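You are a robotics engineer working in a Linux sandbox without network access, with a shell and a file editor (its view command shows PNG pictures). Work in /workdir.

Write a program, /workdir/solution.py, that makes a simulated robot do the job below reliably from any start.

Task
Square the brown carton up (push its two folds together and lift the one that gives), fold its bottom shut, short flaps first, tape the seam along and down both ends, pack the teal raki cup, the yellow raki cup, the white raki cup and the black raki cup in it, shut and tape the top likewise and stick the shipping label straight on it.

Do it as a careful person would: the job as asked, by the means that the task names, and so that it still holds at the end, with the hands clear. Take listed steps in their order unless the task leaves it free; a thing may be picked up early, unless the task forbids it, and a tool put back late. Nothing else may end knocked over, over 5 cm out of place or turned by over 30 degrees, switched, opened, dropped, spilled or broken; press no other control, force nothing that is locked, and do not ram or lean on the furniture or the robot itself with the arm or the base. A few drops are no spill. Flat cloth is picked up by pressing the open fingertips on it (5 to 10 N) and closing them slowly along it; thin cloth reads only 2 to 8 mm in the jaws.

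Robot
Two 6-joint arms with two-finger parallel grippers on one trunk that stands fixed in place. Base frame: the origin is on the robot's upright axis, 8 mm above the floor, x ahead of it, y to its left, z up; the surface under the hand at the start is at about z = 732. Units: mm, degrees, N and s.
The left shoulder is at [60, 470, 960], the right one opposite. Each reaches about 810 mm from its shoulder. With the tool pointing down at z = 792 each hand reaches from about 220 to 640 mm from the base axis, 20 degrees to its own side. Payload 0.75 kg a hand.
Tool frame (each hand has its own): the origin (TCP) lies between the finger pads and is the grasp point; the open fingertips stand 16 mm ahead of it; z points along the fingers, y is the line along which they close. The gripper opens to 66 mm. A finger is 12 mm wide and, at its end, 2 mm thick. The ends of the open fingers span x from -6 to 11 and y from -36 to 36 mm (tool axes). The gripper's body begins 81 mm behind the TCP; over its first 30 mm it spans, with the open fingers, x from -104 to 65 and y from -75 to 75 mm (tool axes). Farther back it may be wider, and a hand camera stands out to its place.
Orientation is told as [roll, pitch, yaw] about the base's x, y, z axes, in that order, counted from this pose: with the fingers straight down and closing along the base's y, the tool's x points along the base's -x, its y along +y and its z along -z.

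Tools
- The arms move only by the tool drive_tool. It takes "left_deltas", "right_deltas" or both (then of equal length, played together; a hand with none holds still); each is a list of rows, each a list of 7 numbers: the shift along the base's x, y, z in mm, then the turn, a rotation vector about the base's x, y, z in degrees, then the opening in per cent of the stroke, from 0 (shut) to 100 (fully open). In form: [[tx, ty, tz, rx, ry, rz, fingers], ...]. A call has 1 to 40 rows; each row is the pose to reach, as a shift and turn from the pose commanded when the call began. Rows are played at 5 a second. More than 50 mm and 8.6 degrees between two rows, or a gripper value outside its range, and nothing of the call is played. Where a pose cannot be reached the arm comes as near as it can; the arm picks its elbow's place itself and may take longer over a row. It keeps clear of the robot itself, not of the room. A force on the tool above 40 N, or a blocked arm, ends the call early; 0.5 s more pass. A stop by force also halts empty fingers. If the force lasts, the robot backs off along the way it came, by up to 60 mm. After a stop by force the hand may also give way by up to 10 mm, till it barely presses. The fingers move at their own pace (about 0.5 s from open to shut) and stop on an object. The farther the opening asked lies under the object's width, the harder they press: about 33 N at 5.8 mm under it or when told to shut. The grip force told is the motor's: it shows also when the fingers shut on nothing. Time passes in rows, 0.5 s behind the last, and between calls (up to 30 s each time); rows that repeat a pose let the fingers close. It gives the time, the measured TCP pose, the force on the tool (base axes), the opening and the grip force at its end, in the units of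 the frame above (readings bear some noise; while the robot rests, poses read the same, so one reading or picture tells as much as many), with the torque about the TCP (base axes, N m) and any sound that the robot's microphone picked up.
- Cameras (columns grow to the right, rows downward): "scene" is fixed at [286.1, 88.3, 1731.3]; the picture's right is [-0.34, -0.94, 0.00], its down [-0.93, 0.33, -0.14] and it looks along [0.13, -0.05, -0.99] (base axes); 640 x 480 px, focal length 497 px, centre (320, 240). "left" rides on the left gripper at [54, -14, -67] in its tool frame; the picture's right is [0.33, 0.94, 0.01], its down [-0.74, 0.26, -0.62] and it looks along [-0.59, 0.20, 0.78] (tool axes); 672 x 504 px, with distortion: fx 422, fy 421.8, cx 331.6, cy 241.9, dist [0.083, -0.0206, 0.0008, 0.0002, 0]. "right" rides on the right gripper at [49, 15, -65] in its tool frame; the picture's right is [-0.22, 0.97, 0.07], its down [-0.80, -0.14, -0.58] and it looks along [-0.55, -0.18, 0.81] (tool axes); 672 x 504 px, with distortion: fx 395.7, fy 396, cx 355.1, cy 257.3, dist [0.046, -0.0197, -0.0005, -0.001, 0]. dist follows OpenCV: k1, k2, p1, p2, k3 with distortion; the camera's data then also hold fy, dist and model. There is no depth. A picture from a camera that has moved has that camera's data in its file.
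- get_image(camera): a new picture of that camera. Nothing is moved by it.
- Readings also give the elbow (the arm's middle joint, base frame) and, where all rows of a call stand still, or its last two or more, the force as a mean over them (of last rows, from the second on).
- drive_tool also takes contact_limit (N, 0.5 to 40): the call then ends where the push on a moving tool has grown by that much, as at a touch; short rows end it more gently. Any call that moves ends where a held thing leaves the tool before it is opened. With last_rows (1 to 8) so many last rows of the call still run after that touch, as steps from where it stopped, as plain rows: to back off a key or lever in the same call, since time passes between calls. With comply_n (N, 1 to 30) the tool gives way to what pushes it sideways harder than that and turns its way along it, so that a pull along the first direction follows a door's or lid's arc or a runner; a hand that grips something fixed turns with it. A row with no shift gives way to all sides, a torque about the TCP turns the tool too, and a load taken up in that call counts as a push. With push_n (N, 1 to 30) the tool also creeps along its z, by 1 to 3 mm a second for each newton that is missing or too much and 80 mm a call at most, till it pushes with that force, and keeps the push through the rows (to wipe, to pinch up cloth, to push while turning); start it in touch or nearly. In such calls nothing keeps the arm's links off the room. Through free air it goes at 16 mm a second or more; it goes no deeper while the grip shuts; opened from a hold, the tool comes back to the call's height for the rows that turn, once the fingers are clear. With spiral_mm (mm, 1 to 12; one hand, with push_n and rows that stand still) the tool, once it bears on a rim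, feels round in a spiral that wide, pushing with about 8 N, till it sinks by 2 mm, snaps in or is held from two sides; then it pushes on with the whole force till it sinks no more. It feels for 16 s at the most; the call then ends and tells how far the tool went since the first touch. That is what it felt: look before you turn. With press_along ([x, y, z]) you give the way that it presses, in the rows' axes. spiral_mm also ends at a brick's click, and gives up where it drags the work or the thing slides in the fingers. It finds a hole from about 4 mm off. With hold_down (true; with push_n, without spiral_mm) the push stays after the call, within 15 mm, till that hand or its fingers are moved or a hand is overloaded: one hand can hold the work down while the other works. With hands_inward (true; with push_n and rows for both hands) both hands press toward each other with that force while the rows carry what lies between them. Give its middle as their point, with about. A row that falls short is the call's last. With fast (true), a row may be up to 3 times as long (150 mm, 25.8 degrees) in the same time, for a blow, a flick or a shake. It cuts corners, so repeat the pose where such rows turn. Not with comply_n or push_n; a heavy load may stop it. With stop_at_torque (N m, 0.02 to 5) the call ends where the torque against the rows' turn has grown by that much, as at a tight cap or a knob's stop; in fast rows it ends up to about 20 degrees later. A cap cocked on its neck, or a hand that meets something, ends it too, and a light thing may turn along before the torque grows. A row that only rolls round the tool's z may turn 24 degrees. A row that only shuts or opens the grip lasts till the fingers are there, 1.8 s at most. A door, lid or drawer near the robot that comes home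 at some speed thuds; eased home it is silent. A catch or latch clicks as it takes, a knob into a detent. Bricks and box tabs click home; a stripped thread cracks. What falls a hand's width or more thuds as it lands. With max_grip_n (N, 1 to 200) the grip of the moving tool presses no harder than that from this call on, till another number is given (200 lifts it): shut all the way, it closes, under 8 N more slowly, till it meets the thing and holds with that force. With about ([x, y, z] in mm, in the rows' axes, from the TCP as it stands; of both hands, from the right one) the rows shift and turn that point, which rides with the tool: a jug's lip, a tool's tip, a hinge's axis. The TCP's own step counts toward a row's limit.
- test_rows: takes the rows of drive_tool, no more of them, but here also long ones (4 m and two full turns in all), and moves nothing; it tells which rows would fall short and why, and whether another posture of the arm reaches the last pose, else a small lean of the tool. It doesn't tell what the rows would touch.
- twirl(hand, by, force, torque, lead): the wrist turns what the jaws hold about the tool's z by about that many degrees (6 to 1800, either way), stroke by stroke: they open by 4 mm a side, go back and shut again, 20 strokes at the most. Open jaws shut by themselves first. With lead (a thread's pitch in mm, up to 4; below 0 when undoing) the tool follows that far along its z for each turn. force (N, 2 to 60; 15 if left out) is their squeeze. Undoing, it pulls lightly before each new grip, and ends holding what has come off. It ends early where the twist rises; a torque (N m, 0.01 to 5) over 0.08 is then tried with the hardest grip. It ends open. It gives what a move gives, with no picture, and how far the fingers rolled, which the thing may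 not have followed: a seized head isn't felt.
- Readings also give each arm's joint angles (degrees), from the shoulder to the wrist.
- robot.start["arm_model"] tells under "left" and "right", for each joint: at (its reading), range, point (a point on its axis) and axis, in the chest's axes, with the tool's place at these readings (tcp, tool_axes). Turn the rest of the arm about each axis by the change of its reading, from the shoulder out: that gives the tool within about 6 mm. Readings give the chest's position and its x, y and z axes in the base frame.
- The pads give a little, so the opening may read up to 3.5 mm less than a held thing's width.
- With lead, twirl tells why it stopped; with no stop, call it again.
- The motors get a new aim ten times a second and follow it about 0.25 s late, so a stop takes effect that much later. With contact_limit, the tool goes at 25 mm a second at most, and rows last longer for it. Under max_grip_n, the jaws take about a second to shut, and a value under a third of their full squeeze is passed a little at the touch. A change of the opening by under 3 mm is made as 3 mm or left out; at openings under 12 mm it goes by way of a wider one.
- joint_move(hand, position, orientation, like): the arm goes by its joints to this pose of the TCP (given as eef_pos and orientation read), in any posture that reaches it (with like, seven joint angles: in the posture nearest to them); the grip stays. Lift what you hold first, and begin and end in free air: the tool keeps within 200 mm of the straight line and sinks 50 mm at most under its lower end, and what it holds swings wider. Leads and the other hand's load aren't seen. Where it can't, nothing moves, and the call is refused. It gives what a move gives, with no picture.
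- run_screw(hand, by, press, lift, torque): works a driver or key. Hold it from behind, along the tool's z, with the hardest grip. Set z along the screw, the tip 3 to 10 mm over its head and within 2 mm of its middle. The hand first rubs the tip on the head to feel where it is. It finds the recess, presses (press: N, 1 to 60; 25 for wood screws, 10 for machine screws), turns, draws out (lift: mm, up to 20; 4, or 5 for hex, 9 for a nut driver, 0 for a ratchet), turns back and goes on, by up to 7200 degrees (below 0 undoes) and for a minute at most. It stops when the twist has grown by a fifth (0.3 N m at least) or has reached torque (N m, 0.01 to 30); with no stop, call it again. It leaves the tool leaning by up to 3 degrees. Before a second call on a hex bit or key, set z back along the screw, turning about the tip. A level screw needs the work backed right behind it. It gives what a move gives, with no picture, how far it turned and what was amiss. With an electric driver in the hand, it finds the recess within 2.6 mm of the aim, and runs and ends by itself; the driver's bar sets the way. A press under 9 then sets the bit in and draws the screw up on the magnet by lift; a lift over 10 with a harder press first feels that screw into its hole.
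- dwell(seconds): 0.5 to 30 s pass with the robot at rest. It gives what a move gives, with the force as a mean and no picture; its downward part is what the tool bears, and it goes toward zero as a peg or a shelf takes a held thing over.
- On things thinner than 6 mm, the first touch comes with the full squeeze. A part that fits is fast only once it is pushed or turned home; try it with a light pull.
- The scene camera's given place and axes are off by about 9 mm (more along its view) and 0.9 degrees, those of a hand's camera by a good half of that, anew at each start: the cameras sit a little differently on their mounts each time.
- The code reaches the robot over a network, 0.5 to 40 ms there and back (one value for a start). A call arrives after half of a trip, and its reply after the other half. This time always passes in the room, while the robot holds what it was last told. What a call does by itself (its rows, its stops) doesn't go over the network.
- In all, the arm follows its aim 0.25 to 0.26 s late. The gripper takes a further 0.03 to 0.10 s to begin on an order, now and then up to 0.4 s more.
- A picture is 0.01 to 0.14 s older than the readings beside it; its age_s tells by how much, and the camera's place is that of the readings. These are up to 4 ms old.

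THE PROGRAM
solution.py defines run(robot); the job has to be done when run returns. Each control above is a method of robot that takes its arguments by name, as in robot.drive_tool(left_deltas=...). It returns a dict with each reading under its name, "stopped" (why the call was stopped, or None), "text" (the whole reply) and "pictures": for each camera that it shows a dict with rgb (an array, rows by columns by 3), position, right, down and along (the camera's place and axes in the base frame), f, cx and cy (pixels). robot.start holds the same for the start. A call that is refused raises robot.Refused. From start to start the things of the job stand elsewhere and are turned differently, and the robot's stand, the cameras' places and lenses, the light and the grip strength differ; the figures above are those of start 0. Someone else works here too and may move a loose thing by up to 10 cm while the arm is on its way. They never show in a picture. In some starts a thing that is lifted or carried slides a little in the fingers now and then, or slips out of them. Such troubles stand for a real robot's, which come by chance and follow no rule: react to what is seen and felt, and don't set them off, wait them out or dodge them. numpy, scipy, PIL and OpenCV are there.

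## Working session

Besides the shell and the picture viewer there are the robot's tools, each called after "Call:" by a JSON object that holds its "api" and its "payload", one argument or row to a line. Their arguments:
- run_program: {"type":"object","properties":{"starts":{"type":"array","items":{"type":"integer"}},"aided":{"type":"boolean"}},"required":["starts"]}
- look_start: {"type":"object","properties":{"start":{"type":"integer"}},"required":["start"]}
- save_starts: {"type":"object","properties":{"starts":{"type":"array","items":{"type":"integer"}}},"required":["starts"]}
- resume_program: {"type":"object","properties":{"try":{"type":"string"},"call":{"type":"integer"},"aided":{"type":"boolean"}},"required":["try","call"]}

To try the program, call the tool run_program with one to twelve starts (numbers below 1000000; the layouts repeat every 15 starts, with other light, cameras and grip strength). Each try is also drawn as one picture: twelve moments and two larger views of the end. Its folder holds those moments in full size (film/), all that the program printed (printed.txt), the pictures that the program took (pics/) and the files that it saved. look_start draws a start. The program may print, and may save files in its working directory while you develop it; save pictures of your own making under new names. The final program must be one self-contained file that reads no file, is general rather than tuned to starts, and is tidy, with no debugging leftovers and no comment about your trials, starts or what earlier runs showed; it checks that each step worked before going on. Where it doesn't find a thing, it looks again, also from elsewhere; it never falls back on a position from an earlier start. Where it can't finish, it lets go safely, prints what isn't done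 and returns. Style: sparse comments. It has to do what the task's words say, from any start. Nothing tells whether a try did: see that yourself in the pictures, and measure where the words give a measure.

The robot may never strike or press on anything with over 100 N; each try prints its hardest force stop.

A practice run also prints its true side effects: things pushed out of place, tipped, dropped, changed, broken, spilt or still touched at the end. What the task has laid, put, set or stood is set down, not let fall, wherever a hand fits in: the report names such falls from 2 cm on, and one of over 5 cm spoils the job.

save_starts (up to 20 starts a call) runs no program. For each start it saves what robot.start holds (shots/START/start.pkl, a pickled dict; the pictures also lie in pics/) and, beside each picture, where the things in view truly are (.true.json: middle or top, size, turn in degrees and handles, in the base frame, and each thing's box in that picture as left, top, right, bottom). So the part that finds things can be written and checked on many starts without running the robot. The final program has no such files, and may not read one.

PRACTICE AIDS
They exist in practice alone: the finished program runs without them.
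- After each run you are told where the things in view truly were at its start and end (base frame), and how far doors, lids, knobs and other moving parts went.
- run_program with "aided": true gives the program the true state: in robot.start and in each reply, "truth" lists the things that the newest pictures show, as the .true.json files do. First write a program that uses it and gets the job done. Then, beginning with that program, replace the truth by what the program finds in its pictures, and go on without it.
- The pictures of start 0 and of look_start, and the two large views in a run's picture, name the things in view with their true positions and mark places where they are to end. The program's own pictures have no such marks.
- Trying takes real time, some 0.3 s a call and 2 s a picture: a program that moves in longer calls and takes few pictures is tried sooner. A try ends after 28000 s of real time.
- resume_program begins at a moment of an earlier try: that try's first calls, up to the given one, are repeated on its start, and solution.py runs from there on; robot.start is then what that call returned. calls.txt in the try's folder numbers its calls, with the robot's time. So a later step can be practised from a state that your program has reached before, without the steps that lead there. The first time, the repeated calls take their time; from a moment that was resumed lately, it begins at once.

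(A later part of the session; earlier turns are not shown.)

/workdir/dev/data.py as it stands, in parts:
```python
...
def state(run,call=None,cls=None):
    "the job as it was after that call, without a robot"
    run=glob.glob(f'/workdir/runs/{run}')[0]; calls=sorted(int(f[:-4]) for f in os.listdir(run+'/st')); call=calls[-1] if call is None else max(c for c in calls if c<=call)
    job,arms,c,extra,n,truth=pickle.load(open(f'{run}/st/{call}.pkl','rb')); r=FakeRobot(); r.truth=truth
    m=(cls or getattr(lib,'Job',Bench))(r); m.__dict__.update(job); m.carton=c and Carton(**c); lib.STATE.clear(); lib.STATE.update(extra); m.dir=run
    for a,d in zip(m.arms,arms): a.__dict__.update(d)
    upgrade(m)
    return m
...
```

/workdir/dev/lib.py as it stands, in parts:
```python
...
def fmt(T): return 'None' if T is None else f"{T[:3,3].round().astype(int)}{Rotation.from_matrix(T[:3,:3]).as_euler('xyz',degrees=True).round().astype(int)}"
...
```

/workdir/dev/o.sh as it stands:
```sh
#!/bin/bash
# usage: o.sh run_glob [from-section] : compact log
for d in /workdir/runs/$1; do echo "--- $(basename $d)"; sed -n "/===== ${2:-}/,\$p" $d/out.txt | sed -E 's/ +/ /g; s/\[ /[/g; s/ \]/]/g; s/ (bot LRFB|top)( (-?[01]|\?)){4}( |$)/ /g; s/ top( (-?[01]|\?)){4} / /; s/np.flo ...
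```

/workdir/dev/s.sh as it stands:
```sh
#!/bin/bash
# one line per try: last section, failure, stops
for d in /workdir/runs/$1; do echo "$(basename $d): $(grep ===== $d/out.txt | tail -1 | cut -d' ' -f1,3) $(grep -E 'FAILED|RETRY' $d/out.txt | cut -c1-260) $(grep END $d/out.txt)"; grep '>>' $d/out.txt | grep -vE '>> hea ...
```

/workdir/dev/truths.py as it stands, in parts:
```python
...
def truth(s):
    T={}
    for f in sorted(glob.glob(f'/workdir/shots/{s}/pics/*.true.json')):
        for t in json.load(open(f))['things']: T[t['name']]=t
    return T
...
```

Call:
{"api": "run_program", "payload": {
  "starts": [30,33,34,35,36,38],
  "aided": true
}}

```text
start 30: the program crashed; ended at 404 s after 170 calls; force stops 1, the hardest at 46 N; side effects: none; picture: runs/092_start30/film.png
truly, at the start (base frame, mm): brown carton middle [459.0, 319.0, 734.0], turned -112.0 degrees; teal raki cup middle [612.0, 187.0, 757.0], turned 126.0 degrees; brown carton inside top [422.0, 334.0, 805.0], turned -112.0 degrees; yellow raki cup middle [536.0, -60.0, 757.0], turned 58.0 degrees; white raki cup middle [313.0, -170.0, 757.0], turned 67.0 degrees; black raki cup middle [346.0, 64.0, 757.0], turned 167.0 degrees; shipping label middle [425.0, -184.0, 807.0], turned -102.0 degrees; brown carton left wall middle [469.0, 342.0, 740.0], turned to 2.0 degrees (shut 90.0, open 0.0); brown carton left bottom flap middle [397.0, 371.0, 740.0], turned to 0.0 degrees (shut 90.0, open 0.0); brown carton front bottom flap middle [384.0, 349.0, 734.0], turned to 0.0 degrees (shut 90.0, open 0.0); brown carton back wall middle [406.0, 189.0, 742.0], turned to 178.0 degrees (shut 90.0, open 0.0); brown carton back bottom flap middle [331.0, 220.0,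 742.0], turned to 0.0 degrees (shut 90.0, open 0.0); brown carton left top flap middle [540.0, 313.0, 740.0], turned to 0.0 degrees (shut 90.0, open 0.0); brown carton front top flap middle [534.0, 288.0, 734.0], turned to 0.0 degrees (shut 90.0, open 0.0); label feeder middle [451.0, -189.0, 769.0], turned -102.0 degrees; brown carton right wall middle [397.0, 166.0, 736.0], turned to 2.0 degrees (shut 90.0, open 0.0)
truly, at the end (base frame, mm): brown carton middle [459.0, 319.0, 734.0], turned -112.0 degrees; teal raki cup middle [320.0, 458.0, 757.0], turned -170.0 degrees; brown carton inside top [422.0, 334.0, 805.0], turned -112.0 degrees; yellow raki cup middle [536.0, -60.0, 757.0], turned 58.0 degrees; white raki cup middle [313.0, -170.0, 757.0], turned 67.0 degrees; black raki cup middle [325.0, -258.0, 757.0], turned 93.0 degrees; shipping label middle [425.0, -184.0, 807.0], turned -102.0 degrees; red tape gun middle [421.0, 570.0, 761.0], turned 16.0 degrees; label feeder middle [451.0, -189.0, 769.0], turned -102.0 degrees; brown carton left bottom flap middle [397.0, 371.0, 740.0], turned to 0.0 degrees (shut 90.0, open 0.0); brown carton right top flap middle [469.0, 137.0, 736.0], turned to -0.0 degrees (shut 90.0, open 0.0); brown carton back top flap middle [482.0, 158.0, 742.0], turned to 0.0 degrees (shut 90.0, open 0.0); brown carton front bottom flap middle [384.0, 349.0, 734.0], turned to 0.0 degrees (shut 90.0, open 0.0); brown carton left wall middle [469.0, 342.0, 740.0], turned to 2.0 degrees (shut 90.0, open 0.0); brown carton right wall middle [397.0, 166.0, 736.0], turned to 2.0 degrees (shut 90.0, open 0.0); clay leaf middle [452.0, 741.0, 760.0], turned -45.0 degrees
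truly, parts that move: brown carton left wall turns from 90 (shut) to 0 (open) degrees: 2 at the start, 2 to 2 on the way, 2 at the end; brown carton left bottom flap turns from 90 (shut) to 0 (open) degrees: 0 at the start, 0 to 0 on the way, 0 at the end; brown carton front bottom flap turns from 90 (shut) to 0 (open) degrees: 0 at the start, 0 to 0 on the way, 0 at the end; brown carton back wall turns from 90 (shut) to 0 (open) degrees: 178 at the start, 178 to 178 on the way, 178 at the end; brown carton back bottom flap turns from 90 (shut) to 0 (open) degrees: 0 at the start, 0 to 0 on the way, 0 at the end; brown carton left top flap turns from 90 (shut) to 0 (open) degrees: 0 at the start, 0 to 0 on the way, 0 at the end; brown carton front top flap turns from 90 (shut) to 0 (open) degrees: 0 at the start, 0 to 0 on the way, 0 at the end; brown carton right wall turns from 90 (shut) to 0 (open) degrees: 2 at the start, 2 to 2 on the way, 2 at the end
Traceback (most recent call last):
  File "solution.py", line 2109, in run
    spy=Spy(robot); whole(spy,Job(spy))
                    ~~~~~^^^^^^^^^^^^^^
  File "solution.py", line 2081, in whole
    def whole(spy,m,first='survey',last='rest'): guarded(spy,m,[(n,*s[1:]) for n,s in zip(SHORT,steps(m))][SHORT.index(first):SHORT.index(last)+1])
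                                                 ~~~~~~~^^^^^^^^^^^^^^^^^^^^^^^^^^^^^^^^^^^^^^^^^^^^^^^^^^^^^^^^^^^^^^^^^^^^^^^^^^^^^^^^^^^^^^^^^^^
  File "solution.py", line 2078, in guarded
    spy.log('=====',name,'t',spy.last['clock']); m.attempt(*step)
                                                 ~~~~~~~~~^^^^^^^
  File "solution.py", line 1337, in attempt
    return step(*details)
  File "solution.py", line 1685, in set_up
    self.square()
    ~~~~~~~~~~~^^
  File "solution.py", line 1632, in square
    self.make_room()
    ~~~~~~~~~~~~~~^^
  File "solution.py", line 1421, in make_room
    goal = self.squaring_spot()
  File "solution.py", line 1401, in squaring_spot
    cramped = gap_to(self.room["gun"], at(base, rectangle(-260, -65, -95, 65, 30))).min() < 0
                     ~~~~~~~~~^^^^^^^
KeyError: 'gun'

start 33: the program crashed; ended at 290 s after 129 calls; force stops 0; side effects: none; picture: runs/092_start33/film.png
truly, at the start (base frame, mm): teal raki cup middle [430.0, -141.0, 765.0], turned 25.0 degrees; brown carton inside top [432.0, 160.0, 813.0], turned -95.0 degrees; yellow raki cup middle [452.0, -264.0, 765.0], turned 112.0 degrees; white raki cup middle [488.0, -180.0, 765.0], turned 62.0 degrees; black raki cup middle [478.0, -359.0, 765.0], turned 111.0 degrees; shipping label middle [593.0, -312.0, 815.0], turned -50.0 degrees; brown carton back bottom flap middle [377.0, 25.0, 750.0], turned to 0.0 degrees (shut 90.0, open 0.0); brown carton right bottom flap middle [379.0, -1.0, 744.0], turned to -0.0 degrees (shut 90.0, open 0.0); label feeder middle [613.0, -295.0, 777.0], turned -50.0 degrees; brown carton back wall middle [458.0, 17.0, 750.0], turned to 178.0 degrees (shut 90.0, open 0.0); brown carton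 front bottom flap middle [390.0, 164.0, 741.0], turned to -0.0 degrees (shut 90.0, open 0.0); brown carton right wall middle [456.0, -8.0, 744.0], turned to 2.0 degrees (shut 90.0, open 0.0); brown carton left bottom flap middle [397.0, 189.0, 748.0], turned to 0.0 degrees (shut 90.0, open 0.0); brown carton right top flap middle [533.0, -15.0, 744.0], turned to -0.0 degrees (shut 90.0, open 0.0); brown carton left wall middle [474.0, 181.0, 748.0], turned to 2.0 degrees (shut 90.0, open 0.0); brown carton back top flap middle [539.0, 9.0, 750.0], turned to 0.0 degrees (shut 90.0, open 0.0)
truly, at the end (base frame, mm): brown carton middle [449.0, 96.0, 741.0], turned -123.0 degrees; teal raki cup middle [379.0, -225.0, 765.0], turned 26.0 degrees; brown carton inside top [416.0, 117.0, 813.0], turned -123.0 degrees; white raki cup middle [488.0, -180.0, 765.0], turned 62.0 degrees; black raki cup middle [478.0, -359.0, 765.0], turned 111.0 degrees; shipping label middle [593.0, -312.0, 815.0], turned -50.0 degrees; brown carton left bottom flap middle [398.0, 159.0, 747.0], turned to 0.4 degrees (shut 90.0, open 0.0); brown carton back top flap middle [440.0, -66.0, 750.0], turned to 0.5 degrees (shut 90.0, open 0.0); brown carton front bottom flap middle [381.0, 140.0, 741.0], turned to -0.0 degrees (shut 90.0, open 0.0); brown carton left wall middle [462.0, 117.0, 748.0], turned to 2.0 degrees (shut 90.0, open 0.0); brown carton back wall middle [372.0, -21.0, 750.0], turned to 178.0 degrees (shut 90.0, open 0.0); brown carton left top flap middle [527.0, 74.0, 748.0], turned to 0.0 degrees (shut 90.0, open 0.0); brown carton back bottom flap middle [304.0, 23.0, 750.0], turned to 0.0 degrees (shut 90.0, open 0.0); brown carton front top flap middle [517.0, 51.0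, 741.0], turned to 0.0 degrees (shut 90.0, open 0.0); red tape gun middle [476.0, 387.0, 769.0], turned 6.0 degrees; label feeder middle [613.0, -295.0, 777.0], turned -50.0 degrees
truly, parts that move: brown carton back bottom flap turns from 90 (shut) to 0 (open) degrees: 0 at the start, 0 to 0 on the way, 0 at the end; brown carton right bottom flap turns from 90 (shut) to 0 (open) degrees: -0 at the start, -0 to -0 on the way, -0 at the end; brown carton back wall turns from 90 (shut) to 0 (open) degrees: 178 at the start, 178 to 178 on the way, 178 at the end; brown carton front bottom flap turns from 90 (shut) to 0 (open) degrees: -0 at the start, -0 to -0 on the way, -0 at the end; brown carton right wall turns from 90 (shut) to 0 (open) degrees: 2 at the start, 2 to 2 on the way, 2 at the end; brown carton left bottom flap turns from 90 (shut) to 0 (open) degrees: 0 at the start, 0 to 0.5 on the way, 0.4 at the end; brown carton right top flap turns from 90 (shut) to 0 (open) degrees: -0 at the start, -0.1 to -0 on the way, -0.1 at the end; brown carton left wall turns from 90 (shut) to 0 (open) degrees: 2 at the start, 2 to 2 on the way, 2 at the end
Traceback (most recent call last):
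  File "solution.py", line 2109, in run
    spy=Spy(robot); whole(spy,Job(spy))
                    ~~~~~^^^^^^^^^^^^^^
  File "solution.py", line 2081, in whole
    def whole(spy,m,first='survey',last='rest'): guarded(spy,m,[(n,*s[1:]) for n,s in zip(SHORT,steps(m))][SHORT.index(first):SHORT.index(last)+1])
                                                 ~~~~~~~^^^^^^^^^^^^^^^^^^^^^^^^^^^^^^^^^^^^^^^^^^^^^^^^^^^^^^^^^^^^^^^^^^^^^^^^^^^^^^^^^^^^^^^^^^^
  File "solution.py", line 2078, in guarded
    spy.log('=====',name,'t',spy.last['clock']); m.attempt(*step)
                                                 ~~~~~~~~~^^^^^^^
  File "solution.py", line 1337, in attempt
    return step(*details)
  File "solution.py", line 1685, in set_up
    self.square()
    ~~~~~~~~~~~^^
  File "solution.py", line 1632, in square
    self.make_room()
    ~~~~~~~~~~~~~~^^
  File "solution.py", line 1431, in make_room
    self.drag(goal)
    ~~~~~~~~~^^^^^^
  File "solution.py", line 1577, in drag
    self.see_carton([self.carton])
    ~~~~~~~~~~~~~~~^^^^^^^^^^^^^^^
  File "solution.py", line 1270, in see_carton
    views = [self.look(arm, middle, vec(x, -y * arm.sign, z)) for arm in arms
                                                ^^^^^^^^
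AttributeError: 'Carton' object has no attribute 'sign'

start 34: the program crashed; ended at 350 s after 162 calls; force stops 0; side effects: none; picture: runs/092_start34/film.png
truly, at the start (base frame, mm): brown carton middle [362.0, 152.0, 734.0], turned -87.0 degrees; teal raki cup middle [313.0, -239.0, 757.0], turned 135.0 degrees; brown carton inside top [322.0, 150.0, 805.0], turned -87.0 degrees; yellow raki cup middle [393.0, -349.0, 757.0], turned -101.0 degrees; white raki cup middle [561.0, -103.0, 757.0], turned 135.0 degrees; black raki cup middle [435.0, -173.0, 757.0], turned -135.0 degrees; shipping label middle [575.0, -321.0, 807.0], turned -57.0 degrees; label feeder middle [597.0, -307.0, 769.0], turned -57.0 degrees; brown carton back wall middle [370.0, 12.0, 743.0], turned to 178.0 degrees (shut 90.0, open 0.0); brown carton back bottom flap middle [289.0, 8.0, 743.0], turned to 0.0 degrees (shut 90.0, open 0.0); brown carton left wall middle [361.0, 177.0, 740.0], turned to 2.0 degrees (shut 90.0, open 0.0); brown carton back top flap middle [451.0, 17.0, 743.0], turned to 0.0 degrees (shut 90.0, open 0.0); brown carton front bottom flap middle [281.0, 148.0, 734.0], turned to 0.0 degrees (shut 90.0, open 0.0); brown carton left bottom flap middle [283.0, 173.0, 740.0], turned to 0.0 degrees (shut 90.0, open 0.0); brown carton front top flap middle [443.0, 157.0, 734.0], turned to 0.0 degrees (shut 90.0, open 0.0); brown carton left top flap middle [438.0, 182.0, 740.0], turned to 0.0 degrees (shut 90.0, open 0.0)
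truly, at the end (base frame, mm): brown carton middle [408.0, 101.0, 734.0], turned -123.0 degrees; teal raki cup middle [313.0, -239.0, 757.0], turned 135.0 degrees; brown carton inside top [374.0, 122.0, 805.0], turned -123.0 degrees; yellow raki cup middle [393.0, -349.0, 757.0], turned -101.0 degrees; white raki cup middle [553.0, -141.0, 757.0], turned 140.0 degrees; black raki cup middle [435.0, -173.0, 757.0], turned -135.0 degrees; shipping label middle [575.0, -321.0, 807.0], turned -57.0 degrees; brown carton left wall middle [421.0, 122.0, 740.0], turned to 2.0 degrees (shut 90.0, open 0.0); brown carton back wall middle [332.0, -17.0, 743.0], turned to 178.0 degrees (shut 90.0, open 0.0); brown carton left bottom flap middle [356.0, 164.0, 740.0], turned to 0.0 degrees (shut 90.0, open 0.0); brown carton left top flap middle [486.0, 80.0, 740.0], turned to 0.0 degrees (shut 90.0, open 0.0); brown carton back bottom flap middle [264.0, 27.0, 743.0], turned to 0.0 degrees (shut 90.0, open 0.0); brown carton front bottom flap middle [339.0, 145.0, 734.0], turned to 0.0 degrees (shut 90.0, open 0.0); brown carton back top flap middle [401.0, -61.0, 743.0], turned to 0.0 degrees (shut 90.0, open 0.0); brown carton front top flap middle [476.0, 57.0, 734.0], turned to 0.0 degrees (shut 90.0, open 0.0); red tape gun middle [404.0, 389.0, 761.0], turned 14.0 degrees
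truly, parts that move: brown carton back wall turns from 90 (shut) to 0 (open) degrees: 178 at the start, 178 to 178 on the way, 178 at the end; brown carton back bottom flap turns from 90 (shut) to 0 (open) degrees: 0 at the start, 0 to 0 on the way, 0 at the end; brown carton left wall turns from 90 (shut) to 0 (open) degrees: 2 at the start, 2 to 2 on the way, 2 at the end; brown carton back top flap turns from 90 (shut) to 0 (open) degrees: 0 at the start, 0 to 0 on the way, 0 at the end; brown carton front bottom flap turns from 90 (shut) to 0 (open) degrees: 0 at the start, 0 to 0 on the way, 0 at the end; brown carton left bottom flap turns from 90 (shut) to 0 (open) degrees: 0 at the start, 0 to 0 on the way, 0 at the end; brown carton front top flap turns from 90 (shut) to 0 (open) degrees: 0 at the start, 0 to 0 on the way, 0 at the end; brown carton left top flap turns from 90 (shut) to 0 (open) degrees: 0 at the start, 0 to 0 on the way, 0 at the end
Traceback (most recent call last):
  File "solution.py", line 2109, in run
    spy=Spy(robot); whole(spy,Job(spy))
                    ~~~~~^^^^^^^^^^^^^^
  File "solution.py", line 2081, in whole
    def whole(spy,m,first='survey',last='rest'): guarded(spy,m,[(n,*s[1:]) for n,s in zip(SHORT,steps(m))][SHORT.index(first):SHORT.index(last)+1])
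                                                 ~~~~~~~^^^^^^^^^^^^^^^^^^^^^^^^^^^^^^^^^^^^^^^^^^^^^^^^^^^^^^^^^^^^^^^^^^^^^^^^^^^^^^^^^^^^^^^^^^^
  File "solution.py", line 2078, in guarded
    spy.log('=====',name,'t',spy.last['clock']); m.attempt(*step)
                                                 ~~~~~~~~~^^^^^^^
  File "solution.py", line 1337, in attempt
    return step(*details)
  File "solution.py", line 1685, in set_up
    self.square()
    ~~~~~~~~~~~^^
  File "solution.py", line 1632, in square
    self.make_room()
    ~~~~~~~~~~~~~~^^
  File "solution.py", line 1431, in make_room
    self.drag(goal)
    ~~~~~~~~~^^^^^^
  File "solution.py", line 1577, in drag
    self.see_carton([self.carton])
    ~~~~~~~~~~~~~~~^^^^^^^^^^^^^^^
  File "solution.py", line 1270, in see_carton
    views = [self.look(arm, middle, vec(x, -y * arm.sign, z)) for arm in arms
                                                ^^^^^^^^
AttributeError: 'Carton' object has no attribute 'sign'

start 35: the program crashed; ended at 384 s after 166 calls; force stops 0; side effects: none; picture: runs/092_start35/film.png
truly, at the start (base frame, mm): brown carton middle [326.0, 15.0, 740.0], turned 21.0 degrees; teal raki cup middle [299.0, -160.0, 764.0], turned 113.0 degrees; brown carton inside top [340.0, -22.0, 812.0], turned 21.0 degrees; yellow raki cup middle [400.0, -148.0, 764.0], turned -28.0 degrees; white raki cup middle [349.0, -213.0, 764.0], turned 1.0 degrees; black raki cup middle [569.0, -76.0, 764.0], turned 83.0 degrees; shipping label middle [517.0, -217.0, 814.0], turned -75.0 degrees; brown carton left top flap middle [274.0, 78.0, 746.0], turned to 0.0 degrees (shut 90.0, open 0.0); brown carton left wall middle [302.0, 6.0, 746.0], turned to 2.0 degrees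 (shut 90.0, open 0.0); brown carton front top flap middle [296.0, 91.0, 740.0], turned to -0.0 degrees (shut 90.0, open 0.0); label feeder middle [542.0, -211.0, 776.0], turned -75.0 degrees; brown carton left bottom flap middle [330.0, -67.0, 746.0], turned to 0.0 degrees (shut 90.0, open 0.0); brown carton front bottom flap middle [355.0, -61.0, 740.0], turned to -0.0 degrees (shut 90.0, open 0.0); brown carton back top flap middle [427.0, 141.0, 749.0], turned to 0.0 degrees (shut 90.0, open 0.0); brown carton back wall middle [456.0, 65.0, 749.0], turned to 178.0 degrees (shut 90.0, open 0.0); brown carton back bottom flap middle [485.0, -11.0, 749.0], turned to 0.0 degrees (shut 90.0, open 0.0)
truly, at the end (base frame, mm): teal raki cup middle [301.0, -299.0, 764.0], turned 148.0 degrees; brown carton inside top [357.0, 109.0, 812.0], turned -113.0 degrees; yellow raki cup middle [420.0, -278.0, 764.0], turned -75.0 degrees; white raki cup middle [349.0, -213.0, 764.0], turned 1.0 degrees; black raki cup middle [579.0, -341.0, 764.0], turned 73.0 degrees; shipping label middle [517.0, -217.0, 814.0], turned -75.0 degrees; brown carton back wall middle [339.0, -35.0, 749.0], turned to 178.0 degrees (shut 90.0, open 0.0); brown carton left top flap middle [474.0, 87.0, 746.0], turned to 0.4 degrees (shut 90.0, open 0.0); brown carton front top flap middle [468.0, 62.0, 740.0], turned to -0.0 degrees (shut 90.0, open 0.0); brown carton back bottom flap middle [264.0, -3.0, 749.0], turned to 0.0 degrees (shut 90.0, open 0.0); brown carton left wall middle [403.0, 117.0, 746.0], turned to 2.0 degrees (shut 90.0, open 0.0); brown carton back top flap middle [413.0, -67.0, 749.0], turned to 0.0 degrees (shut 90.0, open 0.0); brown carton left bottom flap middle [332.0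, 147.0, 746.0], turned to 0.0 degrees (shut 90.0, open 0.0); brown carton front bottom flap middle [318.0, 126.0, 740.0], turned to 0.0 degrees (shut 90.0, open 0.0); label feeder middle [542.0, -211.0, 776.0], turned -75.0 degrees; leaflet middle [708.0, 266.0, 871.0], turned -85.0 degrees
truly, parts that move: brown carton left top flap turns from 90 (shut) to 0 (open) degrees: 0 at the start, 0 to 0.4 on the way, 0.4 at the end; brown carton left wall turns from 90 (shut) to 0 (open) degrees: 2 at the start, 2 to 2 on the way, 2 at the end; brown carton front top flap turns from 90 (shut) to 0 (open) degrees: -0 at the start, -0 to -0 on the way, -0 at the end; brown carton left bottom flap turns from 90 (shut) to 0 (open) degrees: 0 at the start, 0 to 0 on the way, 0 at the end; brown carton front bottom flap turns from 90 (shut) to 0 (open) degrees: -0 at the start, -0 to -0 on the way, 0 at the end; brown carton back top flap turns from 90 (shut) to 0 (open) degrees: 0 at the start, 0 to 0 on the way, 0 at the end; brown carton back wall turns from 90 (shut) to 0 (open) degrees: 178 at the start, 178 to 178 on the way, 178 at the end; brown carton back bottom flap turns from 90 (shut) to 0 (open) degrees: 0 at the start, 0 to 0 on the way, 0 at the end
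Traceback (most recent call last):
  File "solution.py", line 2109, in run
    spy=Spy(robot); whole(spy,Job(spy))
                    ~~~~~^^^^^^^^^^^^^^
  File "solution.py", line 2081, in whole
    def whole(spy,m,first='survey',last='rest'): guarded(spy,m,[(n,*s[1:]) for n,s in zip(SHORT,steps(m))][SHORT.index(first):SHORT.index(last)+1])
                                                 ~~~~~~~^^^^^^^^^^^^^^^^^^^^^^^^^^^^^^^^^^^^^^^^^^^^^^^^^^^^^^^^^^^^^^^^^^^^^^^^^^^^^^^^^^^^^^^^^^^
  File "solution.py", line 2078, in guarded
    spy.log('=====',name,'t',spy.last['clock']); m.attempt(*step)
                                                 ~~~~~~~~~^^^^^^^
  File "solution.py", line 1337, in attempt
    return step(*details)
  File "solution.py", line 1685, in set_up
    self.square()
    ~~~~~~~~~~~^^
  File "solution.py", line 1632, in square
    self.make_room()
    ~~~~~~~~~~~~~~^^
  File "solution.py", line 1431, in make_room
    self.drag(goal)
    ~~~~~~~~~^^^^^^
  File "solution.py", line 1577, in drag
    self.see_carton([self.carton])
    ~~~~~~~~~~~~~~~^^^^^^^^^^^^^^^
  File "solution.py", line 1270, in see_carton
    views = [self.look(arm, middle, vec(x, -y * arm.sign, z)) for arm in arms
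                                                ^^^^^^^^
AttributeError: 'Carton' object has no attribute 'sign'

start 36: the program crashed; ended at 372 s after 172 calls; force stops 0; side effects: none; picture: runs/092_start36/film.png
truly, at the start (base frame, mm): brown carton middle [390.0, 214.0, 749.0], turned -59.0 degrees; teal raki cup middle [431.0, -74.0, 773.0], turned -154.0 degrees; brown carton inside top [356.0, 194.0, 821.0], turned -59.0 degrees; yellow raki cup middle [589.0, -26.0, 773.0], turned -177.0 degrees; white raki cup middle [358.0, -27.0, 773.0], turned 64.0 degrees; black raki cup middle [519.0, -14.0, 773.0], turned 145.0 degrees; shipping label middle [560.0, -167.0, 823.0], turned -120.0 degrees; brown carton back bottom flap middle [394.0, 53.0, 758.0], turned to 0.0 degrees (shut 90.0, open 0.0); brown carton left bottom flap middle [311.0, 195.0, 756.0], turned to 0.0 degrees (shut 90.0, open 0.0); brown carton front bottom flap middle [320.0, 172.0, 749.0], turned to -0.0 degrees (shut 90.0, open 0.0); brown carton left wall middle [377.0, 236.0, 756.0], turned to 2.0 degrees (shut 90.0, open 0.0); brown carton back wall middle [463.0, 95.0, 758.0], turned to 178.0 degrees (shut 90.0, open 0.0); label feeder middle [583.0, -180.0, 785.0], turned -120.0 degrees; brown carton left top flap middle [443.0, 276.0, 756.0], turned to 0.0 degrees (shut 90.0, open 0.0); brown carton front top flap middle [459.0, 257.0, 749.0], turned to -0.0 degrees (shut 90.0, open 0.0); brown carton back top flap middle [532.0, 137.0, 758.0], turned to 0.0 degrees (shut 90.0, open 0.0)
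truly, at the end (base frame, mm): teal raki cup middle [423.0, -203.0, 773.0], turned -151.0 degrees; brown carton inside top [400.0, 214.0, 821.0], turned -125.0 degrees; yellow raki cup middle [489.0, -279.0, 773.0], turned -179.0 degrees; white raki cup middle [328.0, -184.0, 773.0], turned 69.0 degrees; black raki cup middle [383.0, -279.0, 773.0], turned 88.0 degrees; shipping label middle [560.0, -167.0, 823.0], turned -120.0 degrees; brown carton left wall middle [447.0, 212.0, 756.0], turned to 2.0 degrees (shut 90.0, open 0.0); brown carton back wall middle [353.0, 76.0, 758.0], turned to 178.0 degrees (shut 90.0, open 0.0); brown carton left bottom flap middle [383.0, 256.0, 756.0], turned to 0.0 degrees (shut 90.0, open 0.0); brown carton back bottom flap middle [286.0, 122.0, 758.0], turned to 0.0 degrees (shut 90.0, open 0.0); brown carton front bottom flap middle [365.0, 237.0, 749.0], turned to 0.0 degrees (shut 90.0, open 0.0); brown carton left top flap middle [510.0, 168.0, 756.0], turned to 0.0 degrees (shut 90.0, open 0.0); brown carton back top flap middle [420.0, 30.0, 758.0], turned to 0.0 degrees (shut 90.0, open 0.0); brown carton front top flap middle [499.0, 145.0, 749.0], turned to 0.0 degrees (shut 90.0, open 0.0); red tape gun middle [506.0, 506.0, 776.0], turned -6.0 degrees; label feeder middle [583.0, -180.0, 785.0], turned -120.0 degrees
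truly, parts that move: brown carton back bottom flap turns from 90 (shut) to 0 (open) degrees: 0 at the start, 0 to 0 on the way, 0 at the end; brown carton left bottom flap turns from 90 (shut) to 0 (open) degrees: 0 at the start, 0 to 0 on the way, 0 at the end; brown carton front bottom flap turns from 90 (shut) to 0 (open) degrees: -0 at the start, -0 to -0 on the way, 0 at the end; brown carton left wall turns from 90 (shut) to 0 (open) degrees: 2 at the start, 2 to 2 on the way, 2 at the end; brown carton back wall turns from 90 (shut) to 0 (open) degrees: 178 at the start, 178 to 178 on the way, 178 at the end; brown carton left top flap turns from 90 (shut) to 0 (open) degrees: 0 at the start, 0 to 0 on the way, 0 at the end; brown carton front top flap turns from 90 (shut) to 0 (open) degrees: -0 at the start, -0 to -0 on the way, 0 at the end; brown carton back top flap turns from 90 (shut) to 0 (open) degrees: 0 at the start, 0 to 0 on the way, 0 at the end
Traceback (most recent call last):
  File "solution.py", line 2109, in run
    spy=Spy(robot); whole(spy,Job(spy))
                    ~~~~~^^^^^^^^^^^^^^
  File "solution.py", line 2081, in whole
    def whole(spy,m,first='survey',last='rest'): guarded(spy,m,[(n,*s[1:]) for n,s in zip(SHORT,steps(m))][SHORT.index(first):SHORT.index(last)+1])
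                                                 ~~~~~~~^^^^^^^^^^^^^^^^^^^^^^^^^^^^^^^^^^^^^^^^^^^^^^^^^^^^^^^^^^^^^^^^^^^^^^^^^^^^^^^^^^^^^^^^^^^
  File "solution.py", line 2078, in guarded
    spy.log('=====',name,'t',spy.last['clock']); m.attempt(*step)
                                                 ~~~~~~~~~^^^^^^^
  File "solution.py", line 1337, in attempt
    return step(*details)
  File "solution.py", line 1685, in set_up
    self.square()
    ~~~~~~~~~~~^^
  File "solution.py", line 1632, in square
    self.make_room()
    ~~~~~~~~~~~~~~^^
  File "solution.py", line 1431, in make_room
    self.drag(goal)
    ~~~~~~~~~^^^^^^
  File "solution.py", line 1577, in drag
    self.see_carton([self.carton])
    ~~~~~~~~~~~~~~~^^^^^^^^^^^^^^^
  File "solution.py", line 1270, in see_carton
    views = [self.look(arm, middle, vec(x, -y * arm.sign, z)) for arm in arms
                                                ^^^^^^^^
AttributeError: 'Carton' object has no attribute 'sign'

start 38: the program crashed; ended at 358 s after 166 calls; force stops 0; side effects: none; picture: runs/092_start38/film.png
truly, at the start (base frame, mm): brown carton middle [497.0, 267.0, 748.0], turned -110.0 degrees; teal raki cup middle [452.0, -5.0, 772.0], turned 129.0 degrees; brown carton inside top [460.0, 280.0, 819.0], turned -110.0 degrees; yellow raki cup middle [489.0, -66.0, 772.0], turned 131.0 degrees; white raki cup middle [411.0, -99.0, 772.0], turned 158.0 degrees; black raki cup middle [325.0, -15.0, 772.0], turned -65.0 degrees; shipping label middle [525.0, -204.0, 821.0], turned -90.0 degrees; brown carton back bottom flap middle [373.0, 163.0, 756.0], turned to 0.0 degrees (shut 90.0, open 0.0); brown carton front bottom flap middle [420.0, 294.0, 748.0],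 turned to 0.0 degrees (shut 90.0, open 0.0); brown carton left bottom flap middle [433.0, 317.0, 754.0], turned to 0.0 degrees (shut 90.0, open 0.0); brown carton right bottom flap middle [368.0, 138.0, 750.0], turned to -0.0 degrees (shut 90.0, open 0.0); brown carton back wall middle [450.0, 135.0, 756.0], turned to 178.0 degrees (shut 90.0, open 0.0); brown carton left wall middle [505.0, 291.0, 754.0], turned to 2.0 degrees (shut 90.0, open 0.0); brown carton right wall middle [441.0, 111.0, 750.0], turned to 2.0 degrees (shut 90.0, open 0.0); label feeder middle [551.0, -204.0, 783.0], turned -90.0 degrees; brown carton back top flap middle [526.0, 108.0, 756.0], turned to 0.0 degrees (shut 90.0, open 0.0)
truly, at the end (base frame, mm): brown carton middle [429.0, 236.0, 748.0], turned -117.0 degrees; teal raki cup middle [499.0, -323.0, 772.0], turned 116.0 degrees; brown carton inside top [394.0, 254.0, 819.0], turned -117.0 degrees; yellow raki cup middle [420.0, -285.0, 772.0], turned 92.0 degrees; white raki cup middle [400.0, -202.0, 772.0], turned 152.0 degrees; black raki cup middle [338.0, -262.0, 772.0], turned -64.0 degrees; shipping label middle [525.0, -204.0, 821.0], turned -90.0 degrees; brown carton left bottom flap middle [371.0, 293.0, 754.0], turned to 0.4 degrees (shut 90.0, open 0.0); brown carton back top flap middle [439.0, 74.0, 756.0], turned to 0.5 degrees (shut 90.0, open 0.0); brown carton front bottom flap middle [356.0, 273.0, 748.0], turned to -0.0 degrees (shut 90.0, open 0.0); brown carton left wall middle [440.0, 258.0, 754.0], turned to 2.0 degrees (shut 90.0, open 0.0); brown carton back wall middle [366.0, 111.0, 756.0], turned to 178.0 degrees (shut 90.0, open 0.0); brown carton left top flap middle [509.0, 223.0, 754.0],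 turned to 0.0 degrees (shut 90.0, open 0.0); brown carton back bottom flap middle [293.0, 148.0, 756.0], turned to 0.0 degrees (shut 90.0, open 0.0); brown carton front top flap middle [502.0, 199.0, 748.0], turned to 0.0 degrees (shut 90.0, open 0.0); red tape gun middle [466.0, 542.0, 775.0], turned 16.0 degrees
truly, parts that move: brown carton back bottom flap turns from 90 (shut) to 0 (open) degrees: 0 at the start, 0 to 0 on the way, 0 at the end; brown carton front bottom flap turns from 90 (shut) to 0 (open) degrees: 0 at the start, 0 to 0 on the way, -0 at the end; brown carton left bottom flap turns from 90 (shut) to 0 (open) degrees: 0 at the start, 0 to 0.4 on the way, 0.4 at the end; brown carton right bottom flap turns from 90 (shut) to 0 (open) degrees: -0 at the start, -0 to -0 on the way, -0 at the end; brown carton back wall turns from 90 (shut) to 0 (open) degrees: 178 at the start, 178 to 178 on the way, 178 at the end; brown carton left wall turns from 90 (shut) to 0 (open) degrees: 2 at the start, 2 to 2 on the way, 2 at the end; brown carton right wall turns from 90 (shut) to 0 (open) degrees: 2 at the start, 2 to 2 on the way, 2 at the end; brown carton back top flap turns from 90 (shut) to 0 (open) degrees: 0 at the start, 0 to 0.5 on the way, 0.5 at the end
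Traceback (most recent call last):
  File "solution.py", line 2109, in run
    spy=Spy(robot); whole(spy,Job(spy))
                    ~~~~~^^^^^^^^^^^^^^
  File "solution.py", line 2081, in whole
    def whole(spy,m,first='survey',last='rest'): guarded(spy,m,[(n,*s[1:]) for n,s in zip(SHORT,steps(m))][SHORT.index(first):SHORT.index(last)+1])
                                                 ~~~~~~~^^^^^^^^^^^^^^^^^^^^^^^^^^^^^^^^^^^^^^^^^^^^^^^^^^^^^^^^^^^^^^^^^^^^^^^^^^^^^^^^^^^^^^^^^^^
  File "solution.py", line 2078, in guarded
    spy.log('=====',name,'t',spy.last['clock']); m.attempt(*step)
                                                 ~~~~~~~~~^^^^^^^
  File "solution.py", line 1337, in attempt
    return step(*details)
  File "solution.py", line 1685, in set_up
    self.square()
    ~~~~~~~~~~~^^
  File "solution.py", line 1632, in square
    self.make_room()
    ~~~~~~~~~~~~~~^^
  File "solution.py", line 1431, in make_room
    self.drag(goal)
    ~~~~~~~~~^^^^^^
  File "solution.py", line 1577, in drag
    self.see_carton([self.carton])
    ~~~~~~~~~~~~~~~^^^^^^^^^^^^^^^
  File "solution.py", line 1270, in see_carton
    views = [self.look(arm, middle, vec(x, -y * arm.sign, z)) for arm in arms
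                                                ^^^^^^^^
AttributeError: 'Carton' object has no attribute 'sign'
```

```bash
cd /workdir; dev/s.sh '092_*'
```

```text
092_start30: #111 square #151 RETRY stopped in row 2 (left hand): the force on the tool passed its limit at 46 N (the readings are from after the stop); the commanded pose is now the measured one ['set_up1685', 'square1632', 'make_room1430', 'park_gun1513', 'lay_gun1535', 'open436', ' 
#151 >> stopped in row 2 (left hand): the force on the tool passed its limit at 46 N (the readings are from after the stop); the commanded pose is now the measured one
  File "solution.py", line 1401, in squaring_spot
    cramped = gap_to(self.room["gun"], at(base, rectangle(-260, -65, -95, 65, 30))).min() < 0
                     ~~~~~~~~~^^^^^^^
KeyError: 'gun'
092_start33: #111 square  
    ~~~~~~~~~~~~~~~^^^^^^^^^^^^^^^
  File "solution.py", line 1270, in see_carton
    views = [self.look(arm, middle, vec(x, -y * arm.sign, z)) for arm in arms
                                                ^^^^^^^^
092_start34: #113 square #125 RETRY the right hand has no room to work ['set_up1685', 'square1632', 'make_room1428', 'park_cup1447', 'take_cup1465', 'approach1256', 'come1253', 'reach488', 'choose388'] 
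    ~~~~~~~~~~~~~~~^^^^^^^^^^^^^^^
  File "solution.py", line 1270, in see_carton
    views = [self.look(arm, middle, vec(x, -y * arm.sign, z)) for arm in arms
                                                ^^^^^^^^
092_start35: #111 square  
    ~~~~~~~~~~~~~~~^^^^^^^^^^^^^^^
  File "solution.py", line 1270, in see_carton
    views = [self.look(arm, middle, vec(x, -y * arm.sign, z)) for arm in arms
                                                ^^^^^^^^
092_start36: #106 square  
    ~~~~~~~~~~~~~~~^^^^^^^^^^^^^^^
  File "solution.py", line 1270, in see_carton
    views = [self.look(arm, middle, vec(x, -y * arm.sign, z)) for arm in arms
                                                ^^^^^^^^
092_start38: #109 square  
    ~~~~~~~~~~~~~~~^^^^^^^^^^^^^^^
  File "solution.py", line 1270, in see_carton
    views = [self.look(arm, middle, vec(x, -y * arm.sign, z)) for arm in arms
                                                ^^^^^^^^
```

```bash
cd /workdir && cat dev/dry.py; dev/o.sh 092_start30 square | cut -c1-150| head -12; dev/o.sh 092_start34 square | cut -c1-120| head; sed -n '148,152p' runs/092_start30/calls.txt | cut -c1-200; ./p <<'E'
for n in range(145,153):
    m=state('092_start30',n); a=m.left; t=m.robot.truth['red tape gun']; print(n,fmt(a.target),fmt(a.pose),a.width,a.force,t['centre'],t['tilt'],t['yaw'],t.get('handles'))
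E
```

```text
# offline: the job's planning with a robot that follows exactly and things that stay put
exec(open('/workdir/dev/data.py').read())
class Ideal(FakeRobot):
    fresh={}
    def box(s): return np.eye(4),0
    def log(s,*a): pass
    def __getattr__(s,n): return lambda **k:dict(stopped=None,text='')
class Dry(Job):
    def take(m,r): return r
    def play(m,paths,**k):
        Job.play(m,paths,**k)
        for a in m.arms: a.q=a.goal; a.width=a.opening or (22 if sys._getframe(2).f_code.co_name=='take_gun' or a.load else 4)
    def picture(m,a): return None
    def spot(m,*a): return True
    def see_carton(m,guesses,shear=0,folds=0,arms=None):
        for a in arms or m.arms: m.face(a,origin(guesses[0].pose),vec(0,-330*a.sign,280))
        m.put_carton(guesses[0])
    def crack(m,base,h):
        m.move(m.left.to(left_fold(base)),m.right.to(right_fold(base,2))); return 0
    def close_in(m,plan,arms,**k): return plan(m.carton)
    def choose(m,a,options,o,ig=(),rolls=(0,180)):
        try: k,q=Job.choose(m,a,options,o,ig,rolls)
        except Failed: print('  NO',a.name,{k:why(m,a,p,o,ig,rolls) for k,p in list(options.items())[:8]}); raise
        w=why(m,a,options[k],o,ig,rolls)
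        if int(w[:3])<8: print('  tight',a.name,sys._getframe(2).f_code.co_name,k,w)
        return k,q
lib.rep=lambda *a:0
def dry(run,call=None):
    m=state(run,call,Dry); t=m.robot.truth; m.robot=Ideal(); m.robot.truth=t; m.room['trunk']=Motion(FakeRobot).room['trunk']; return m
def why(m,a,p,o=24,ig=(),rolls=(0,180)):
    p=np.array(p); e,q0=m.rate(a,p,o,ig,rolls)
    if e>12: return '%3d     '%e
    if a.fk(q0)[:3,0]@p[0][:3,0]<0: p=p@turn(2,180)
    q=a.ik(p,np.sign(q0[4])); sh=a.shape(q,o); g={n:(gap_to(b,sh[0])-sh[1]).min(-1) for n,b in m.room.items() if n not in ig}; n=min(g,key=lambda n:g[n].min())
    mg=np.minimum(q-LIMITS[:,0],LIMITS[:,1]-q)
    return '%3d%-5s'%(max(e,-99),n[:3]+str(g[n].argmin()) if g[n].min()<e+3 else 'j%d@%d'%(mg.min(0).argmin(),mg.min(1).argmin()) if mg.min()<e+3 else 'sg%d'%np.abs(q[:,4]).argmin())
def dry_layout(s):
    f=f'/workdir/dev/ck/d{s}.pkl'
    if not os.path.exists(f):
        arms,V,P,e,T=data(s); pickle.dump((find_leaflet(P),T,bare_table(V,MAP+truez(T)*Z)),open(f,'wb'))
    lf,T,bare=pickle.load(open(f,'rb')); m=Dry(Ideal()); m.table=truez(T); m.put_table(m.table,lf,300); m.put_carton(true_carton(T))
    for a in m.arms: a.goal=a.q=REST; a.anchored=True
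    for n in('gun','label')+CUPS: m.put(n,true_pose(T,n))
    m.bare=ndimage.binary_closing(bare|(gap_to(m.obstacles(("table","leaflet","trunk","label")),MAP+(m.table+5)*Z)<25),iterations=4); return m
--- 092_start30
#111 ===== square t 223.5
#111 squaring [460.1 313.9 -112.6] -8.49548978286387 ((6.251356441584637), array([470., 240., -116]))
#115 spot black 1 [346 58 728][0 0 0] 0.37 [-0.3 -1.9 0.1 0]
#117 grasp black cup right 4.9
#128 spot teal 1 [615 185 728][0 0 0] 0.35 [2.5 2.9 0.1 0]
#130 grasp teal cup left 4.8
#141 spot gun 1 [449 434 757][0 0 58] 0.26 [2.6 1.5 0.1 0.1]
#143 grasp tape gun left 21.8
#151 >> stopped in row 2 (left hand): the force on the tool passed its limit at 46 N (the readings are from after the stop); the commanded pose is now
#151 RETRY stopped in row 2 (left hand): the force on the tool passed its limit at 46 N (the readings are from after the stop); the commanded pose is 
#170 carton [433 248 734][90 0 -113] 2 [0 0 0 0] 0.99 off[-0.3 -1 0 -0.2 0.1 -0.5] true 2 [0 0 0 0]
--- 092_start34
#113 ===== square t 224.0
#113 squaring [367.5 150.8 -86.9] -8.934953613412546 ((6.020597526000627), array([410., 100., -123]))
#117 spot white 1 None 0 None
#125 spot white 2 [536 -7 731][0 0 0] 0.48 [0.6 3.4 0.3 0]
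#125 RETRY the right hand has no room to work ['set_up1685', 'square1632', 'make_room1428', 'park_cup1447', 'take_cup146
#143 carton [371 81 737][90 0 -87] 2 [0 0 0 0] 0.97 off[-0.2 0.1 0.1 -0 -0 -0.3] true 2 [0 -0 0 0]
#143 squaring [367.6 150.9 -87.1] -9.459468895018645 ((6.022718521680254), array([410., 100., -123]))
#148 spot white 1 [539 -6 731][0 0 0] 0.26 [3.7 4.1 0.3 0]
#150 grasp white cup right 8.2
148 360.9 s drive_tool
149 369.4 s drive_tool
150 371.2 s drive_tool
151 371.9 s drive_tool
152 371.9 s get_image
145 [ 587  470 1049][-114   24  -90] [ 587  468 1046][-114   24  -90] 21.8 [ 3.7 -0.5 -3.3] [620.0, 439.0, 1038.0] 95 -33.0 [[548.0, 489.0, 1075.0]]
146 [ 532  423 1004][-172   50  169] [ 531  423 1001][-172   50  169] 21.8 [ 1.9 -0.6 -3.3] [524.0, 405.0, 958.0] 100 -42.0 [[516.0, 433.0, 1048.0]]
147 [390 516 939][177  -6  36] [389 516 937][177  -5  36] 21.8 [ 1.2 -0.6 -4.8] [406.0, 552.0, 909.0] 44 33.0 [[359.0, 502.0, 974.0]]
148 [382 524 939][180  -5  30] [381 524 937][180  -4  30] 21.8 [ 2.  -0.2 -4.4] [400.0, 560.0, 909.0] 44 30.0 [[351.0, 512.0, 974.0]]
149 [382 524 782][180  -5  30] [386 527 786][180  -6  30] 21.7 [-3.5  1.7 13.2] [410.0, 565.0, 781.0] 9 30.0 [[338.0, 504.0, 796.0]]
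150 [382 524 758][180  -5  30] [391 534 775][179  -8  30] 23.3 [-10.6   4.   32.5] [414.0, 572.0, 776.0] 12 28.0 [[341.0, 513.0, 792.0]]
151 [392 536 774][179  -8  31] [392 536 774][179  -8  31] 36.1 [ 0.2  0.4 -0.8] [424.0, 568.0, 772.0] 12 19.0 [[343.0, 521.0, 787.0]]
152 [392 536 774][179  -8  31] [392 536 774][179  -8  31] 36.1 [ 0.2  0.4 -0.8] [423.0, 568.0, 771.0] 10 18.0 [[341.0, 523.0, 784.0]]
```

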